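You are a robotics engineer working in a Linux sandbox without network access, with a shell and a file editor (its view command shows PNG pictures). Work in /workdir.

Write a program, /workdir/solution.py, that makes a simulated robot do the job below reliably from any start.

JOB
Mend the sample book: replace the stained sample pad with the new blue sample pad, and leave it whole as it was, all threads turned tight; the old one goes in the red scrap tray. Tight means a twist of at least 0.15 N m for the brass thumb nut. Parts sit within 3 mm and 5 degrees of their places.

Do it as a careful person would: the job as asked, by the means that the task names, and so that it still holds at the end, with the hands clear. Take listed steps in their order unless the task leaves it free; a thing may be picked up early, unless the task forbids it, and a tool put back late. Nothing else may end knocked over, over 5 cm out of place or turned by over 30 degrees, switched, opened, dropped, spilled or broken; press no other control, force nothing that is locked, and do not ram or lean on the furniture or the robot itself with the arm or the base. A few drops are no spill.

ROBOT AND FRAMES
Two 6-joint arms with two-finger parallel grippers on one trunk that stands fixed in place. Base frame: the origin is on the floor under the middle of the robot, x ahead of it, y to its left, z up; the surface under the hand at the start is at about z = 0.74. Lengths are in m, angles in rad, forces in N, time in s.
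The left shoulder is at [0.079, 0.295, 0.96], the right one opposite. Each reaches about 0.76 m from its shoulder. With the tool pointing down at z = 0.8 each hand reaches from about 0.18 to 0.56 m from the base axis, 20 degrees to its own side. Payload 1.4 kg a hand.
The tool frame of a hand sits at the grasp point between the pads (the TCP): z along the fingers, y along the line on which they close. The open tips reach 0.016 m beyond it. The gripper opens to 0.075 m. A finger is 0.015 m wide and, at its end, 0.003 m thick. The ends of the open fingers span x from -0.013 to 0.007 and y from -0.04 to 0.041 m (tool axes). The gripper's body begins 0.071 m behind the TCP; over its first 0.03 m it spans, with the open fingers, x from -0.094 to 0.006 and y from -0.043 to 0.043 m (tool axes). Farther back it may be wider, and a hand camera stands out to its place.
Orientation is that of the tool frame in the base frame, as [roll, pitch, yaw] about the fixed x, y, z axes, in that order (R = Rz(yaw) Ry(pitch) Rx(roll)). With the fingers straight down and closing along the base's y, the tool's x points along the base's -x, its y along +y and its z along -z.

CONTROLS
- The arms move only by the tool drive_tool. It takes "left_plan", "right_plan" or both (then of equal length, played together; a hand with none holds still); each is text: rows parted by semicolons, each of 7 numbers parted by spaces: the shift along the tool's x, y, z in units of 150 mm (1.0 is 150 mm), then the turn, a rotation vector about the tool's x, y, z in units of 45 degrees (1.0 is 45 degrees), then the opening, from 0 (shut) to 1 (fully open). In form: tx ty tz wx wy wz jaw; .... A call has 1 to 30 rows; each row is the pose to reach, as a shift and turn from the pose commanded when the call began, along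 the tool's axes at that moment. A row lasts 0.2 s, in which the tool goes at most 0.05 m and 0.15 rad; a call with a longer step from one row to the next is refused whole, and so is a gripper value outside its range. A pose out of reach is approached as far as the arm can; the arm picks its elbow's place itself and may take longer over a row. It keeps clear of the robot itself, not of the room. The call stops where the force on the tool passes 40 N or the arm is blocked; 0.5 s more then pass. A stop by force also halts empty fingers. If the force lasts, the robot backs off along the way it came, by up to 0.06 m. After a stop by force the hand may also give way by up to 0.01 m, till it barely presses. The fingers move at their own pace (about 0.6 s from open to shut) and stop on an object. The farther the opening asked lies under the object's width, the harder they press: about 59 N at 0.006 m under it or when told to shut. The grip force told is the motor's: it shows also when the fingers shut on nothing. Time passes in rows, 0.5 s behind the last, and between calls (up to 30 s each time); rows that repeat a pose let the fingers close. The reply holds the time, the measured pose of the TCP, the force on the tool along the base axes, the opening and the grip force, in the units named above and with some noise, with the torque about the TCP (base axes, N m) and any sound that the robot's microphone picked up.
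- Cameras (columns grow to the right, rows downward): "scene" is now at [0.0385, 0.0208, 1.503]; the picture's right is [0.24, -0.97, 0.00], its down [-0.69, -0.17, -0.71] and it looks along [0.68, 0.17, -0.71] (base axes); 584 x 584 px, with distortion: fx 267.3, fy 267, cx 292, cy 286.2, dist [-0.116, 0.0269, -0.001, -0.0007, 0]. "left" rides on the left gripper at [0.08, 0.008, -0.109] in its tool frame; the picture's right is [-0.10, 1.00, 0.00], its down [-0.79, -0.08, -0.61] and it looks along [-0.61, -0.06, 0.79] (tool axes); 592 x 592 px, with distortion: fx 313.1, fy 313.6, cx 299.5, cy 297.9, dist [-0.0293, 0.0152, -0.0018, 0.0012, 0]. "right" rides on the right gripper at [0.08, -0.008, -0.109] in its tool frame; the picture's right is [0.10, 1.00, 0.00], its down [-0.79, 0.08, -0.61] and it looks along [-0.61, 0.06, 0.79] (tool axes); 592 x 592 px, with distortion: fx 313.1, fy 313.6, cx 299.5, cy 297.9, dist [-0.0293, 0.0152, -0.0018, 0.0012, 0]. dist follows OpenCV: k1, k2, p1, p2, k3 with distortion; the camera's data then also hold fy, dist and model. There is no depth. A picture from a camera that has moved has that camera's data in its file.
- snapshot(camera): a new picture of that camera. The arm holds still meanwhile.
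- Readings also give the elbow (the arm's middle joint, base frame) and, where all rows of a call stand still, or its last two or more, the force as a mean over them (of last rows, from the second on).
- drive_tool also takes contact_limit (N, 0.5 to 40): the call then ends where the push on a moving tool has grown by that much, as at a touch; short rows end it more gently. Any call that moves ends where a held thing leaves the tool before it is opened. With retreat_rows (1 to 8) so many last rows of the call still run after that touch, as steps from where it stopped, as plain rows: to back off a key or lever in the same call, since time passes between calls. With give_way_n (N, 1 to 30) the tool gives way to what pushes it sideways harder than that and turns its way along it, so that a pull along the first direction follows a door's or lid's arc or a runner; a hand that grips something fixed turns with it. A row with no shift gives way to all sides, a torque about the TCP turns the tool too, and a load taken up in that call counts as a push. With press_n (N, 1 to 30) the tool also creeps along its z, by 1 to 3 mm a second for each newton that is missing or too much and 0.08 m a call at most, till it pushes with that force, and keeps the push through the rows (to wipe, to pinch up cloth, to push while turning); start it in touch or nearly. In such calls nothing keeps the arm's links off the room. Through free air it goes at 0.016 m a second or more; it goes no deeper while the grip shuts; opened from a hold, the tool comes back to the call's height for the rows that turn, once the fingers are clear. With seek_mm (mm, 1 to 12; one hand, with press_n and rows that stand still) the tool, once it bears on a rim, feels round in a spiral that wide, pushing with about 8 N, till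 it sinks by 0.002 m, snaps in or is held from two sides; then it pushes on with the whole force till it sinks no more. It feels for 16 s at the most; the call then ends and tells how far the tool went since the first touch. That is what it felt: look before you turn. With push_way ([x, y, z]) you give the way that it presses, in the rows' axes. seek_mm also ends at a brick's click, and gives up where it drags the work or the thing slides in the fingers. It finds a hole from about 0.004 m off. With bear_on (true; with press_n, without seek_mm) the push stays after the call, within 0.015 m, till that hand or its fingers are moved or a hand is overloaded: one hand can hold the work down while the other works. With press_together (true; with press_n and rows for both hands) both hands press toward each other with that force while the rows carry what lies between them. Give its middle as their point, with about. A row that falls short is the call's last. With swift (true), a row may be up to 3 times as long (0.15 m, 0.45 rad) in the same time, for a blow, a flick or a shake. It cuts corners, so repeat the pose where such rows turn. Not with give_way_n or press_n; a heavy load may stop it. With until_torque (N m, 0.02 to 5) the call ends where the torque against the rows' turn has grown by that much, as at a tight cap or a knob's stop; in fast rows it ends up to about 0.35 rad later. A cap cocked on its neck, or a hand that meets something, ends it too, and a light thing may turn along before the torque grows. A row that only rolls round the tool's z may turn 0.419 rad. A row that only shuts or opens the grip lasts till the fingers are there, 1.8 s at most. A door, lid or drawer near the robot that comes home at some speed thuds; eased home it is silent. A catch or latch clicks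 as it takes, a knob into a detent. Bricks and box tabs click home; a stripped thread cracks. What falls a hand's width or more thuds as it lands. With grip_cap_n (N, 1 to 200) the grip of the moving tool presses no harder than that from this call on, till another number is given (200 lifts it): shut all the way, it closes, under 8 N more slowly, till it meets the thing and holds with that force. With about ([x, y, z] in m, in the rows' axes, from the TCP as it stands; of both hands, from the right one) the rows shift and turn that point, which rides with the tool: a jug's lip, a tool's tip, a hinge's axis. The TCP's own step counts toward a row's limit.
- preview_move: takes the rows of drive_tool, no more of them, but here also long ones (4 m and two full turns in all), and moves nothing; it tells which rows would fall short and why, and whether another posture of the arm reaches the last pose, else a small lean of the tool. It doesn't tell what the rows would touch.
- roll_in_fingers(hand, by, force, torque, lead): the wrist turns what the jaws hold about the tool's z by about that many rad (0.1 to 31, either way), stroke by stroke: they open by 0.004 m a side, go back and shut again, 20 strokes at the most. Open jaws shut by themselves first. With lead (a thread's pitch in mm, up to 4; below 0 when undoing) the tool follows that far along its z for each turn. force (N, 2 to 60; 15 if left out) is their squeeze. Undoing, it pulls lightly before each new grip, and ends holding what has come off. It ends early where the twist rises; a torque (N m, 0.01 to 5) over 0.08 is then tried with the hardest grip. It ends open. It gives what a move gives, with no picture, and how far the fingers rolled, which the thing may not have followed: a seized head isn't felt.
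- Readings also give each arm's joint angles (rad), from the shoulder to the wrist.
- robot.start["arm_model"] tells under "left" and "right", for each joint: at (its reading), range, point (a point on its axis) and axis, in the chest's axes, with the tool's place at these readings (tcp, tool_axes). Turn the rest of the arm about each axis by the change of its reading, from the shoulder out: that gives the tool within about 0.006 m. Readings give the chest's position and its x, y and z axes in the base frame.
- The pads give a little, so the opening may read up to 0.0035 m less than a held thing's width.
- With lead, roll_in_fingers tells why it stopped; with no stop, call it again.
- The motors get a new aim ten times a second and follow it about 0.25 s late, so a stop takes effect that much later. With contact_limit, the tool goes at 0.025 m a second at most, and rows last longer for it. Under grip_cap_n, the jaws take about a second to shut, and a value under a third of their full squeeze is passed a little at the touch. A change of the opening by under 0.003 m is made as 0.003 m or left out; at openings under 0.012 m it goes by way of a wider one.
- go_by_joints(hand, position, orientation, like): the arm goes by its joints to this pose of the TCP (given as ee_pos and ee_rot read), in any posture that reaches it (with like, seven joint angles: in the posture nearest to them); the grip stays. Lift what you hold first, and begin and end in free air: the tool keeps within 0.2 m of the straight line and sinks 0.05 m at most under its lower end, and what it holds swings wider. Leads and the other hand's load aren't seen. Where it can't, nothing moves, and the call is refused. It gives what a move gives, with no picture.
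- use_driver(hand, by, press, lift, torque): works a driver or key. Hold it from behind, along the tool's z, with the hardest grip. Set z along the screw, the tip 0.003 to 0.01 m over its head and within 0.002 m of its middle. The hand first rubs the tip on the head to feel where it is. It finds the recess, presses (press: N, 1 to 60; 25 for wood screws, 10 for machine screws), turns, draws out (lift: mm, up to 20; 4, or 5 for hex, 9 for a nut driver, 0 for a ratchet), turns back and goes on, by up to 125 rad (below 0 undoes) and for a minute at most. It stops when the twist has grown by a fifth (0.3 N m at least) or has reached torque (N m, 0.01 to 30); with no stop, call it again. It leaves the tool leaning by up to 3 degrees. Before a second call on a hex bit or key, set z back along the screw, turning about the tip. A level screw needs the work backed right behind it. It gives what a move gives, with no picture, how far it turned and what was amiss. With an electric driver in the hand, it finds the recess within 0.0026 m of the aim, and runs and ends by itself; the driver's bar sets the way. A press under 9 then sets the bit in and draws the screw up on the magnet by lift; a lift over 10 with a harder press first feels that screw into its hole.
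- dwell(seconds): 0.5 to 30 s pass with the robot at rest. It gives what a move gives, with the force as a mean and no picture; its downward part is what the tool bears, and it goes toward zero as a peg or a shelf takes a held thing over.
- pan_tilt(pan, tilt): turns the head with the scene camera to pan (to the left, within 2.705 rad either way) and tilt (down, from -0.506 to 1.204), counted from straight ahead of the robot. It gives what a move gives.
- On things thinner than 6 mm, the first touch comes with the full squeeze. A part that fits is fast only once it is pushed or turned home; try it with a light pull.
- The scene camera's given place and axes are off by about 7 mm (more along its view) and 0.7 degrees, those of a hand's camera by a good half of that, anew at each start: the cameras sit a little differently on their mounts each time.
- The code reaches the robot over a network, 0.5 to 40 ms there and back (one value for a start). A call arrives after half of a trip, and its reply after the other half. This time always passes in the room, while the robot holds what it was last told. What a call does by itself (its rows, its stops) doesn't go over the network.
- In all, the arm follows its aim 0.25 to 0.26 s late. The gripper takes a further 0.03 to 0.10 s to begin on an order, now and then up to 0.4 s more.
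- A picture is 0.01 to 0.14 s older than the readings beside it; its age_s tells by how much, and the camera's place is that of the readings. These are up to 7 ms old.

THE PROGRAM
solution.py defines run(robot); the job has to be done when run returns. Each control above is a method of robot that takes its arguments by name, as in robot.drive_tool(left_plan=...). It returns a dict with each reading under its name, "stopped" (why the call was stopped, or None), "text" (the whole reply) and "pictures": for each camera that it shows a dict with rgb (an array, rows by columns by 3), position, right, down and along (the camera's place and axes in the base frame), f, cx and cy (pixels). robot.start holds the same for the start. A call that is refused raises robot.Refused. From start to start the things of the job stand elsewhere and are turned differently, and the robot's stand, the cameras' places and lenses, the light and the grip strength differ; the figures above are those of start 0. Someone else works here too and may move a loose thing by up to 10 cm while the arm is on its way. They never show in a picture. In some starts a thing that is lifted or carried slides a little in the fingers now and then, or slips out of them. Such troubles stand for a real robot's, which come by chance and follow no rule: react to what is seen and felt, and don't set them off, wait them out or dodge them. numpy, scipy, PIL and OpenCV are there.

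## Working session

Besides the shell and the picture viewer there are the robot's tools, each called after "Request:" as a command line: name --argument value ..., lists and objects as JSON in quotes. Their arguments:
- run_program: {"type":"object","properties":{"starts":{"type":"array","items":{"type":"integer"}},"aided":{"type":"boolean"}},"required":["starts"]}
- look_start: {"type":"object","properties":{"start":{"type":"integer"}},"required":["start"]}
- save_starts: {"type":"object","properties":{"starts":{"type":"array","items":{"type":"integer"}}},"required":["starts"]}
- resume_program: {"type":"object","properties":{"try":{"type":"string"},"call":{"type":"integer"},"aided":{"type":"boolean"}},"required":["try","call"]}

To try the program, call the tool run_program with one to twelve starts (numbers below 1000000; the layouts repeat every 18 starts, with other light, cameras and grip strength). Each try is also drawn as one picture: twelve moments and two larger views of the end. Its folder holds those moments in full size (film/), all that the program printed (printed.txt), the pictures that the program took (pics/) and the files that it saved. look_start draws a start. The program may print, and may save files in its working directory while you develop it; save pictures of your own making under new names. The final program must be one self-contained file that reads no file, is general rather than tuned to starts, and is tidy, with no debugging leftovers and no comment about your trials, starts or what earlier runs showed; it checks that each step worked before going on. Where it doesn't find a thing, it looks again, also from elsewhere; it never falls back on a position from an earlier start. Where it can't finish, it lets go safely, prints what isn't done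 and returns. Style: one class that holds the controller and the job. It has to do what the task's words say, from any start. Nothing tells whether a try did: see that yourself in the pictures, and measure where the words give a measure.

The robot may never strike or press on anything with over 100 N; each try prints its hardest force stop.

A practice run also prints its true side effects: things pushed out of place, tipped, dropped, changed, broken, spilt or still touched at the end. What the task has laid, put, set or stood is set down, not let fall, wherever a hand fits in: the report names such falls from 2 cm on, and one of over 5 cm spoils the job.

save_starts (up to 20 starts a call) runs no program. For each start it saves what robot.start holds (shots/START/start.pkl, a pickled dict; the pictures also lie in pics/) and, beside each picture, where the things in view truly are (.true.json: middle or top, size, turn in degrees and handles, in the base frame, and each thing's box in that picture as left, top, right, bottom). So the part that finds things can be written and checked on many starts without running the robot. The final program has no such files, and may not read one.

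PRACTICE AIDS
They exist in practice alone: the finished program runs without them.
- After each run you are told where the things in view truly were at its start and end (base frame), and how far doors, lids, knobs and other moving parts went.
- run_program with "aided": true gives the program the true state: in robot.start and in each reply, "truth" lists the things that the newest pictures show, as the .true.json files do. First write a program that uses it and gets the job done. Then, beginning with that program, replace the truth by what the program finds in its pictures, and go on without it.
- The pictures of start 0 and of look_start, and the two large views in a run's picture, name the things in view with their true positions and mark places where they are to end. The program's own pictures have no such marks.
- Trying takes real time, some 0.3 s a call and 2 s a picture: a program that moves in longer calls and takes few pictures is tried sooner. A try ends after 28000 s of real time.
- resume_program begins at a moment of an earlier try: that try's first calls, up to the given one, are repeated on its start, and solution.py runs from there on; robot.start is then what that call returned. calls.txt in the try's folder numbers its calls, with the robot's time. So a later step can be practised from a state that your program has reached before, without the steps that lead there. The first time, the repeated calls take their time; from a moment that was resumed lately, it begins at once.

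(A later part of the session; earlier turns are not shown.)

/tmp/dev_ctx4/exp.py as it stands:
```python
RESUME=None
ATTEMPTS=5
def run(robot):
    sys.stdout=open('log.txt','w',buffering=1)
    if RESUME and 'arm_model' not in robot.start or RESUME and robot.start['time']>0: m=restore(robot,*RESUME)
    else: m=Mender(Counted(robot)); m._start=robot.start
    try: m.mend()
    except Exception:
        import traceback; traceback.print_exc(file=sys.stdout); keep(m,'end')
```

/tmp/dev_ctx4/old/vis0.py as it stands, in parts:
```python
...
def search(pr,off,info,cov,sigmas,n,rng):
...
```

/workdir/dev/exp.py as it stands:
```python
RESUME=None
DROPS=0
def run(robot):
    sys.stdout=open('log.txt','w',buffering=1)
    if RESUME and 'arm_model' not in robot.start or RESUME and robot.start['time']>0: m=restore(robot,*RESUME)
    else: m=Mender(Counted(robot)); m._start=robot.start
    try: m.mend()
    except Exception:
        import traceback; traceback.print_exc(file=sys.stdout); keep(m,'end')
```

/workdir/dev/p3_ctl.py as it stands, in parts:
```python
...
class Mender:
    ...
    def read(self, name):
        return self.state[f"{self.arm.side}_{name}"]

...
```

```bash
cd /workdir; cat > /tmp/rk.py <<'E'
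import re,glob,sys
for b in sys.argv[1:]:
  for r in sorted(glob.glob(f'/workdir/runs/{b}_*')):
    L=open(r+'/log.txt').read(); out=[]
    for seg in L.split('CHECKPOINT ')[1:]:
        w=re.findall(r'rock (\S+)',seg)
        if w: out.append(seg[7]+':'+' '.join(str(round(float(x))) for x in w))
    print(r[-3:],' | '.join(out))
E
python3 /tmp/rk.py 032 031; for s in 108 109; do n=$(grep -n "rock " runs/032_start$s/log.txt | head -1 | cut -d: -f1); head -$n runs/032_start$s/log.txt | tail -9 | cut -c1-175| sed 's/ Fz.*  //'; done
```

```text
108 b:25 20 15 9 6 5 4 4 5 4 5 5 4 4 5 5 5 4 5 4 5 | b:25 19 13 7 2 1 | c:17 16 17 17 17 18 17 16 18 13 9 3 1
109 b:29 28 29 29 29 30 29 29 30 29 29 29 29 28 28 30 | b:26 19 18 18 18 18 15 9 3 1 | c:16 10 6 6 6 6 6 5 2 1
112 b:29 28 28 29 29 30 29 28 30 28 28 28 29 29 28 30 29 28 29 29 28 29 29 29 29 29 29 24 18 17 13 8 3 2 | c:15 8 4 1
114 b:29 29 29 29 29 30 29 28 29 24 18 18 18 18 13 8 3 2 | c:16 11 6 2 0
115 b:25 18 15 9 3 1 | c:16 16 16 16 17 17 17 16 17 16 16 12 7 5 5 3 0
116 b:27 27 28 27 27 28 27 27 28 28 27 28 28 27 27 23 17 16 16 16 11 5 1 | c:13 7 6 6 6 7 6 2 1
118 b:25 19 12 6 2 2 2 | c:14 7 5 5 5 2 0
120 b:28 21 17 17 18 19 15 10 6 2 1 | c:14 9 4 1
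122 b:26 19 12 6 1 | c:17 17 18 12 6 6 6 6 3 2
123 b:26 20 15 8 3 1 | c:14 10 5 0
124 b:28 23 19 18 18 15 10 5 2 1 | c:16 10 6 5 5 4 0
126 b:25 19 13 6 1 | c:14 8 5 1
103 b:24 18 17 17 12 6 2 1 | c:15 8 6 6 6 6 3 0
107 
t80 b:23 18 18 18 18 19 18 13 8 2 2 2 | c:17 17 16 12 6 6 6 6 3 2
t83 
t88 b:29 29 25 20 18 18 16 11 5 1 | c:17 16 16 17 17 18 17 16 17 17 13 7 5 6 6 3 1
t90 
t91 b:26 20 15 10 4 1 | c:14 7 5 1
t92 b:28 28 28 28 28 29 29 28 29 28 28 29 28 29 28 28 | b:28 22 17 10 5 1 | c:14 9 4 1
t93 b:28 28 28 29 29 30 29 28 29 29 29 29 24 18 18 14 9 4 2 | c:13 7 2 1
t94 b:25 20 18 18 12 8 3 2 2 2 | c:15 9 6 1
t95 b:25 19 15 9 4 2 1 | c:15 8 4 1
t96 b:24 19 13 8 3 1 | c:14 7 1
    fit199 blue share 0.75 n 42 at [554.  415.  755.2] 128.6 moved [-1.5 -0.6 -0.4] [-0.5 -0.1 -0.2]
    fit200 blue share 0.84 n 39 at [553.5 414.6 755.1] 128.6 moved [-0.1  0.6 -0.1] [-0.5  0.5  0. ]
   shut t815 [553.  414.8 772.2] e [-0.9  0.4  4.4] 0.3[551, 414, 758] 129 0 | sampl [375, 190, 770] -106 0
    fit201 blue share 0.84 n 28 at [551.2 414.8 763.1] 128.7 moved [ 0.5 -0.1  0. ] [-0.   0.1  0.1]
    fit202 blue share 0.84 n 28 at [551.2 414.8 763.1] 128.7 moved [ 0.5 -0.1  0. ] [-0.   0.1  0.1]
    fit203 blue share 0.74 n 25 at [358.8 214.8 812.3] -106.8 moved [ 0.2 -0.1 -2.2] [-0.   0.5  0.1]
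    fit204 blue share 0.74 n 25 at [358.9 214.8 812.3] -106.8 moved [ 0.2 -0.1 -2.2] [-0.   0.5  0.1]
    fit205 book share 0.80 n 15 at [374.6 188.5 739.8] -106.5 moved [-0.6  0.2 -0.2] [0.  0.  0.2]
   rock 25.1
    fit177 blue share 0.65 n 30 at [340.5 -16.3 742.2] -0.5 moved [-0.9 -0.1 -0.4] [ 1.5  0.1 -0.2]
    fit178 blue share 0.71 n 33 at [339.7 -16.6 742.7] -0.7 moved [-0.8 -0.3  0.5] [ 1.   0.2 -0.2]
   shut t856 [339.7 -12.8 760.1] e [1.1 0.8 8.5] -0.0[339, -9, 746] 0 0 | sampl [375, 161, 770] -107 0
    fit179 blue share 0.71 n 24 at [336.6 -11.4 746.1] -0.7 moved [-0.5 -0.1  0.1] [ 0.1 -0.1  0. ]
    fit180 blue share 0.71 n 24 at [336.6 -11.4 746.1] -0.7 moved [-0.5 -0.1  0.1] [ 0.1 -0.1  0. ]
    fit181 blue share 0.80 n 27 at [344.9 146.  813.3] -106.6 moved [ 0.2  0.1 -0.1] [ 0.1 -0.   0.1]
    fit182 blue share 0.80 n 27 at [344.9 146.  813.3] -106.6 moved [ 0.2  0.1 -0.1] [ 0.1 -0.   0.1]
    fit183 book share 0.86 n 8 at [376.1 159.2 740. ] -106.6 moved [0.  1.1 0. ] [-0.  -0.   0.3]
   rock 28.7
```

```bash
cd /workdir; cat > /tmp/rk2.py <<'E'
import re,glob,sys,numpy as np
V=lambda s:np.array(s.split(),float)
for b in sys.argv[1:]:
  for r in sorted(glob.glob(f'/workdir/runs/{b}_*')):
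    L=open(r+'/log.txt').read()
    for seg in L.split('CHECKPOINT ')[1:]:
        w=[float(x) for x in re.findall(r'rock (\S+)',seg)]
        if not w or w[-1]>3.5: continue
        a,z=seg[:seg.index('   rock')],seg[seg.rindex('   rock'):]
        F=re.findall(r'fit\d+ (\w+) share (\S+) n (\d+) at \[(.*?)\] (\S+) moved \[(.*?)\]',a)
        bk,pd=F[-1],F[-2]; yaw=np.radians(float(bk[4])); R=np.array([[np.cos(yaw),np.sin(yaw)],[-np.sin(yaw),np.cos(yaw)]])
        off=R@(V(pd[3])-V(bk[3]))[:2]
        o=re.search(r'open t\d+ \[(.*?)\] e \[(.*?)\] (\S+).*?sampl \[(.*?)\] (\S+)',z)
        b0=re.findall(r'sampl \[(.*?)\] (\S+)',a)[-1]
        sh=V(o[4].replace(',',' '))-V(b0[0].replace(',',' '))
        top=sum(x>(27 if seg[7]=='b' else 15.5) for x in w)
        print(r[-3:],seg[7],'stuck',top,'side',int(np.sign(off[0])),'n',bk[2],'e',(R@V(o[2])[:2]).round(1),o[3],'err',(R@(V(o[2])-sh)[:2]).round(1),'dyaw',float(o[5])-float(b0[1]),'fit-true',(R@(V(bk[3])-V(b0[0].replace(',',' ')))[:2]).round(1))
E
python3 /tmp/rk2.py 032 031 | sort -k4,4n | cut -c1-120; sed -n 95,150p dev/p2_vis.py
```

```text
103 b stuck 0 side -1 n 10 e [-0.1 -1.5] -0.3 err [-0.7 -2.8] dyaw 0.0 fit-true [1.3 0.5]
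103 c stuck 0 side 1 n 7 e [-0.7 -0.2] -0.3 err [-0.7 -0.2] dyaw 1.0 fit-true [2.3 1.2]
108 b stuck 0 side -1 n 15 e [ 0.2 -1.4] 0.5 err [ 0.2 -1.4] dyaw 1.0 fit-true [ 0.5 -0.4]
109 b stuck 0 side 1 n 8 e [0.8 1.4] -0.1 err [3.3 0.1] dyaw 0.0 fit-true [0.7 2.1]
112 c stuck 0 side 1 n 16 e [ 0.5 -0.2] -0.1 err [ 1.4 -0. ] dyaw 0.0 fit-true [ 0.  -0.1]
115 b stuck 0 side 1 n 15 e [-0.2 -0.4] 0.6 err [-0.5  0.6] dyaw -1.0 fit-true [1.6 0.2]
116 c stuck 0 side 1 n 14 e [ 0.8 -0.8] 0.5 err [ 2.4 -2.3] dyaw -1.0 fit-true [1.  1.3]
118 b stuck 0 side -1 n 15 e [ 1.6 -1.4] -0.0 err [ 1.9 -2.4] dyaw 0.0 fit-true [-0.3  0.1]
118 c stuck 0 side 1 n 15 e [ 0.5 -0.7] -0.1 err [ 0.5 -0.7] dyaw 0.0 fit-true [0.9 0.1]
120 c stuck 0 side 1 n 14 e [1.  1.3] -0.5 err [1.  1.3] dyaw 0.0 fit-true [2.3 0.8]
122 b stuck 0 side -1 n 12 e [-0.  -0.9] 0.0 err [-0.3  0.1] dyaw 0.0 fit-true [ 0.5 -1.3]
123 b stuck 0 side -1 n 15 e [ 0.9 -0.2] -0.0 err [0.6 0.7] dyaw 1.0 fit-true [ 0.5 -0.7]
123 c stuck 0 side 1 n 9 e [0.8 0.1] -0.3 err [0.8 0.1] dyaw 0.0 fit-true [ 1.9 -0. ]
124 c stuck 0 side 1 n 15 e [1.3 0.3] -0.1 err [1.9 1.6] dyaw 0.0 fit-true [-1.  -0.9]
126 b stuck 0 side -1 n 15 e [-0.4 -1.1] 0.1 err [-0.4 -1.1] dyaw 0.0 fit-true [0.7 0.3]
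126 c stuck 0 side 1 n 9 e [0.9 1.3] -0.3 err [0.9 1.3] dyaw 0.0 fit-true [1.2 0.1]
t80 b stuck 0 side 1 n 12 e [-0.1 -0.5] 0.2 err [ 1.8 -3. ] dyaw 0.0 fit-true [-1.5  1. ]
t91 b stuck 0 side 1 n 11 e [ 0.2 -0.3] 0.2 err [ 0.2 -0.3] dyaw 0.0 fit-true [1.1 0.9]
t91 c stuck 0 side 1 n 11 e [0.9 0. ] -0.1 err [ 1.3 -0.9] dyaw 1.0 fit-true [2.  2.1]
t92 c stuck 0 side 1 n 16 e [0.8 1.2] -0.2 err [0.8 1.2] dyaw 0.0 fit-true [2.6 2.1]
t93 c stuck 0 side 1 n 15 e [0.1 0.5] -0.5 err [ 0.3 -0.4] dyaw 0.0 fit-true [0.8 1.9]
t94 b stuck 0 side -1 n 16 e [-0.8  1.9] 0.1 err [-0.8  1.9] dyaw -1.0 fit-true [1.8 0.3]
t94 c stuck 0 side 1 n 9 e [1.  0.3] -0.2 err [-0.   0.1] dyaw 0.0 fit-true [2.7 0.5]
t95 b stuck 0 side -1 n 12 e [-0.1 -0.6] -0.2 err [-0.1 -0.6] dyaw 0.0 fit-true [-0.8 -0.8]
t95 c stuck 0 side 1 n 9 e [1.  1.1] -0.2 err [1.  1.1] dyaw 0.0 fit-true [0.3 0.3]
t96 b stuck 0 side 1 n 7 e [ 1.  -1.3] 0.4 err [ 1.2 -2.3] dyaw 0.0 fit-true [ 0.5 -0.2]
t96 c stuck 0 side 1 n 9 e [-0.2 -1.3] 0.0 err [-0.2 -1.3] dyaw 0.0 fit-true [ 0.4 -0.5]
109 c stuck 1 side 1 n 8 e [-0.4  1.9] -0.1 err [ 0.2 -0. ] dyaw 0.0 fit-true [1.  1.5]
114 c stuck 1 side 1 n 15 e [-0.7 -0.4] 0.3 err [-0.7 -0.4] dyaw 0.0 fit-true [0.6 0.1]
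120 b stuck 1 side 1 n 10 e [ 0.6 -2.4] -0.5 err [ 2.8 -2.9] dyaw 0.0 fit-true [-0.7  1.3]
124 b stuck 1 side 1 n 12 e [ 0.6 -0.6] 0.0 err [ 0.9 -1.6] dyaw 0.0 fit-true [-0.3  0.3]
t92 b stuck 1 side -1 n 15 e [ 0.6 -1.4] 0.7 err [ 0.9 -2.3] dyaw 0.0 fit-true [0.1 1.3]
t88 b stuck 2 side 1 n 9 e [-0.8  1.1] -0.1 err [-1.4 -0.2] dyaw 0.0 fit-true [1.4 0.9]
122 c stuck 3 side 1 n 8 e [0.1 1.3] -0.1 err [-0.9  1. ] dyaw 0.0 fit-true [1.1 0.4]
t80 c stuck 3 side 1 n 14 e [-0.6  1.2] -0.0 err [-0.6  1.2] dyaw 0.0 fit-true [1.2 0.1]
108 c stuck 9 side 1 n 15 e [-0.2 -0.5] 0.7 err [-0.2 -0.5] dyaw 0.0 fit-true [2.5 0.8]
114 b stuck 9 side 1 n 16 e [-0.8  0.1] -0.2 err [1.2 0.6] dyaw 0.0 fit-true [-1.6  0. ]
t88 c stuck 10 side 1 n 8 e [1.3 1. ] -0.1 err [0.4 0.7] dyaw 0.0 fit-true [1.  0.1]
115 c stuck 11 side 1 n 15 e [-0.5 -0.2] 0.1 err [-0.2 -1.2] dyaw 0.0 fit-true [1.9 0.6]
t93 b stuck 12 side 1 n 15 e [ 0.7 -0.8] 0.2 err [ 1.  -1.8] dyaw 0.0 fit-true [-0.2  1.9]
116 b stuck 13 side 1 n 8 e [0.8 1.6] 0.1 err [3.4 0.4] dyaw 1.0 fit-true [-0.1  1. ]
112 b stuck 27 side 1 n 15 e [1.  0.4] -0.1 err [ 2.2 -0.4] dyaw 0.0 fit-true [-0.5  0.2]
def nut_edges(eye, foot):
    """A nut's bright chamfer, its far and near rims and its flanks."""
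    toward = np.arctan2(eye[1] - foot[1], eye[0] - foot[0])
    low, high = foot + [0, 0, 0.0032], foot + [0, 0, 0.0122]
    pieces = (arc(high, NUT_RADIUS, LIGHT, 6, toward, 2.2) + arc(low, NUT_RADIUS, YELLOW, 5, toward, 3.0)
              + arc(high + [0, 0, 0.0007], NUT_RADIUS, YELLOW, 7, toward + np.pi, 3.0))
    for side in (1, -1):
        out = side * np.array([-np.sin(toward), np.cos(toward), 0])
        pieces += line(low + NUT_RADIUS * out, high + NUT_RADIUS * out, out, YELLOW)
    return pieces


def cover_edges(z):
    return (rectangle(COVER[0], -COVER[1], COVER[1], z, PLAIN)
            + rectangle(0.0503, -0.0233, -0.001, z + 0.0004, LIGHT))


def model_of(pieces, knobs=()):
    points, outward, kinds = (np.array(column) for column in zip(*pieces))
    return Record(points=points, outward=outward, kinds=kinds, knobs=knobs)


def finger_model(opening):
    pieces = []
    for side in (1, -1):
        corners = (FINGER + [0, opening / 2, 0]) * [1, side, 1]
        for i, count in enumerate((4, 4, 2, 1, 4, 5)):
            outward = (0, -side, 0) if i < 3 else (1, 0, 1) if i == 3 else (0, side, 0)
            edge = line(corners[i], corners[i + 1], outward, DARK, norm(corners[i + 1] - corners[i]) / count)
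            pieces += edge * (2 if i == 3 else 1)
    return lambda eye: model_of(pieces)


def book_model(top, nuts=(), tight=False):
    """The book stacked up to the height top, with nuts on the posts that are named."""
    def model(eye):
        pieces = cover_edges(top) if top > NUT_SEAT - 0.001 else rectangle(PAD[0], -PAD[1], PAD[1], top, PLAIN)
        pieces += facing_edges(eye, COVER, 0.0012) + facing_edges(eye, PAD, 0.0207)
        pieces += corner_edges(eye, PAD, COVER[2], min(top, COVER_SEAT))
        feet = [POSTS[post] + [0, 0, top] for post in nuts]
        for foot in feet:
            pieces += nut_edges(eye, foot)[11:18:2] if tight else []
        return model_of(pieces, feet)
    return model


def hole_edges(z):
    return [piece for post in POSTS for piece in arc(post + [0, 0, z], 0.0033, DARK, 5)]


def outline(eye, size, hue, rounding=0.0):
    """The level edges that part a box from what lies round it in the picture."""
    (x, y, z), pieces = size, []
    for side in (1, -1):
        end, flank = (0 if side * eye[0] > x else z), (0 if side * eye[1] > y else z)
        pieces += line((side * x, rounding - y, end), (side * x, y - rounding, end), (side, 0, 0), hue, 0.008)
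```

```bash
cd /workdir; ls; ls dev; wc -l dev/p*.py dev/dbg.py dev/exp.py; cat dev/mk.sh; cat dev/p1_geom.py
```

```text
dev
pics
runs
shots
solution.py
start0
dbg.py
ed.py
exp.py
exp_dis.py
exp_ins.py
exp_main.py
exp_torque.py
fits.py
lagv.py
lay.py
lg.sh
lib.py
mk.sh
mont.py
old
p1_geom.py
p2_vis.py
p2b_find.py
p3_ctl.py
p4_job.py
sb.sh
solids.py
   176 dev/p1_geom.py
   291 dev/p2_vis.py
   243 dev/p2b_find.py
   687 dev/p3_ctl.py
   442 dev/p4_job.py
   106 dev/dbg.py
     9 dev/exp.py
  1954 total
cd /workdir; cat dev/p1_geom.py dev/p2_vis.py dev/p2b_find.py dev/p3_ctl.py dev/p4_job.py dev/dbg.py dev/exp.py > solution.py
[ -n "$1" ] && sed -i "s/^RESUME=None/RESUME=('$1',$2)/" solution.py
python3 -c "import ast;ast.parse(open('solution.py').read())"
"""Mend the sample book: swap its stained pad for the new blue one.

The left arm does the work. The scene camera tells roughly where things lie; the
hand camera, calibrated against the fingers and the book, places them exactly by
fitting their edges. The arm is soft, so it presses by aiming beyond what it touches.

Poses are 4 x 4 matrices. The frame of a thing sits in the middle of its underside,
with x along its length and, for the parts of the book, +y toward the posts.
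"""
from collections import namedtuple
from contextlib import suppress
from functools import cache
from itertools import combinations, islice, product, takewhile
from types import SimpleNamespace as Record

import cv2
import numpy as np
from numpy.linalg import inv, norm
from scipy.optimize import least_squares
from scipy.spatial.transform import Rotation

ATTEMPTS = 22
TABLE = 0.74
OPEN = 0.075                        # the widest opening of the jaws
TIP = 0.016                         # how far the fingertips reach beyond the TCP
CAMERA_BOX = ((0, -0.035, -0.16), (0.097, 0.035, -0.096))
STIFFNESS = np.array([80, 80, 80, 10, 10, 10])      # of the joints, in N m per rad
SWING = 1.18                        # how far an arm turns about its base before it meets the trunk
COVER = (0.075, 0.029, 0.008)       # half length, half width, thickness
PAD = (0.074, 0.028, 0.012)
TRAY = (0.12, 0.085, 0.03)
TRAY_WALL = 0.004
BOARD = (0.1, 0.05, 0.012)
STRIPE = 0.011                      # where a pad's plain binding strip begins
PAD_SEAT = 0.032                    # heights in the book
COVER_SEAT = 0.044
NUT_SEAT = 0.052
POST_TOP = 0.060
POSTS = np.array([[-0.05, 0.016, 0.0], [0.05, 0.016, 0.0]])
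NUT_RADIUS, NUT_HEIGHT = 0.0121, 0.014
NUT_PROFILE = ((0.007, 0), (0.0123, 0.0035), (0.0123, 0.0125), (0.0105, 0.014))    # radius and height
THREAD = 0.005                      # how far a nut travels on its post
LEAD = 0.0008 / (2 * np.pi)         # and how far for each rad
FLAT = np.pi / 6                    # from one flat of a nut to the next
STROKE = 7 * FLAT                   # the longest roll of the wrist
TIGHT, TIGHT_ENOUGH = 0.32, 0.25    # twists in N m, well over the 0.15 that is asked
# A finger's outline as its camera sees it (tool axes, y counted from the pad).
FINGER = np.array([[-38.1, 1.3, -21.9], [-16.8, -0.1, 1.8], [-4.6, 0, 16], [6.0, 0, 16],
                   [6.2, 2.7, 16], [6.6, 7.3, -11.4], [6.8, 14.3, -28.75]]) / 1000
PLAIN, LIGHT, DARK, YELLOW, BLUE, RUDDY = range(6)  # kinds of edge, by what lies on their inner side
PIECE = 8                           # points in one piece of an edge
AREA = ((0.15, 0.85), (-0.45, 0.8)) # the part of the room that is searched and mapped
CELL = 0.004
# Colours: ranges of pinkness, warmth and lightness, counted from the table's.
MAT = ((-0.1, 0.02), (-0.4, 0.2), (-3, 0.5))
WOOD = ((0.2, 0.36), (0.05, 0.7), (-3, 0.2))
LABEL = ((0.07, 0.18), (-0.15, 0.25), (-0.15, 3))
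NAVY = ((0.1, 0.28), (-1.2, -0.14), (-3, 3))
OCHRE = ((0.0, 0.16), (0.25, 0.9), (-3, 3))
GREEN = ((-0.7, -0.1), (-0.3, 0.3), (-3, 3))
BRASS = ((-0.5, -0.03), (0.35, 2), (-3, 3))
RED = ((0.45, 1.5), (-0.1, 1.2), (-3, 3))
Patch = namedtuple("Patch", "half y0 y1 z colour")     # a level rectangle of one colour on a thing


# ---------------------------------------------------------------- poses

def frame(place=(0, 0, 0), turn=(0, 0, 0)):
    pose = np.eye(4)
    pose[:3, :3] = cv2.Rodrigues(np.array(turn, float))[0]
    pose[:3, 3] = place
    return pose


def upright(place, yaw):
    return frame(place, (0, 0, yaw))


def shifted(pose, by):
    return frame(by) @ pose


def raised(pose, by):
    return shifted(pose, (0, 0, by))


def withdrawn(hand, by):
    """A hand's pose raised as steeply as is possible without moving along the line of its jaws."""
    up = (0, 0, 1) - hand[2, 1] * hand[:3, 1]
    return shifted(hand, by * up / norm(up))


def at_height(pose, z):
    return raised(pose, z - pose[2, 3])


def levelled(pose, z=None):
    return upright((*pose[:2, 3], pose[2, 3] if z is None else z), yaw_of(pose))


def apart(a, b):
    return norm((a - b)[:2, 3])


def apply(pose, points):
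    return np.asarray(points, float) @ pose[:3, :3].T + pose[:3, 3]


def twist(pose):
    return np.r_[pose[:3, 3], Rotation.from_matrix(pose[:3, :3]).as_rotvec()]


def yaw_of(pose):
    return np.arctan2(pose[1, 0], pose[0, 0])


def tilt_of(pose):
    return np.arccos(np.clip(pose[2, 2], -1, 1))


def wrap(angle):
    return (angle + np.pi) % (2 * np.pi) - np.pi


def hand_pose(place, heading, pitch=0.0):
    """Fingers down, the camera looking toward heading; pitch swings them that way."""
    return upright(place, heading) @ frame(turn=(0, np.pi - pitch, 0))


def heading_of(hand):
    return np.arctan2(-hand[0, 1], hand[1, 1])


# ---------------------------------------------------------------- the arm's geometry

def arm_geometry(start, side):
    """Axes, lengths and limits of an arm in the base frame, the joints of both counted the same way round."""
    model, used = start["arm_model"][side], [0, 1, 3, 4, 5, 6]
    signs = np.ones(6) if side == "left" else np.array([-1, 1, 1, 1, -1, -1])
    chest = np.array(start["chest position"])
    points, axes = np.array(model["point"])[used] + chest, np.array(model["axis"])[used] * signs[:, None]
    tool = frame(model["tcp"] + chest, Rotation.from_matrix(np.array(model["tool_axes"]).T).as_rotvec())
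    wrist = points[5] + axes[5] * ((points[4] - points[5]) @ axes[5])
    arm = Record(side=side, points=points, axes=axes, at=np.array(model["at"])[used] * signs, tool=tool,
                 limits=np.sort(np.array(model["range"])[used] * signs[:, None]), wrist=apply(inv(tool), wrist),
                 base=np.r_[points[0, :2], points[1, 2]], out=norm((points[1] - points[0])[:2]),
                 upper=norm(points[2] - points[1]), fore=norm(points[3] - points[2]),
                 link=norm(wrist - points[3]), zero=np.zeros(6))
    arm.zero = arm.at - joints_for(arm, tool)[0]
    arm.limits[0] = -SWING, SWING
    return arm


def tool_for(arm, joints):
    pose = np.eye(4)
    for point, axis, angle in zip(arm.points, arm.axes, joints - arm.at):
        pose = pose @ frame(point, axis * angle) @ frame(-point)
    return pose @ arm.tool


def joints_for(arm, tool):
    """The joint angles for a tool pose, and the reach that is left over."""
    wrist = apply(tool, arm.wrist) - arm.base
    bearing = np.arctan2(wrist[1], wrist[0])
    axes = upright((0, 0, 0), -bearing)[:3, :3] @ tool[:3, :3]
    slope = np.pi - np.arctan2(axes[0, 2], -axes[2, 2])
    out = norm(wrist[:2]) - arm.out - arm.link * np.sin(slope)
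    up = wrist[2] - arm.link * np.cos(slope)
    span = np.hypot(out, up)
    elbow = np.arccos(np.clip((span ** 2 - arm.upper ** 2 - arm.fore ** 2) / (2 * arm.upper * arm.fore), -1, 1))
    shoulder = np.arctan2(out, up) - np.arctan2(arm.fore * np.sin(elbow), arm.upper + arm.fore * np.cos(elbow))
    joints = [-bearing, shoulder, elbow, slope - shoulder - elbow,
              np.arcsin(np.clip(axes[1, 2], -1, 1)), np.arctan2(-axes[1, 0], axes[1, 1])]
    return joints + arm.zero, arm.upper + arm.fore - span
```

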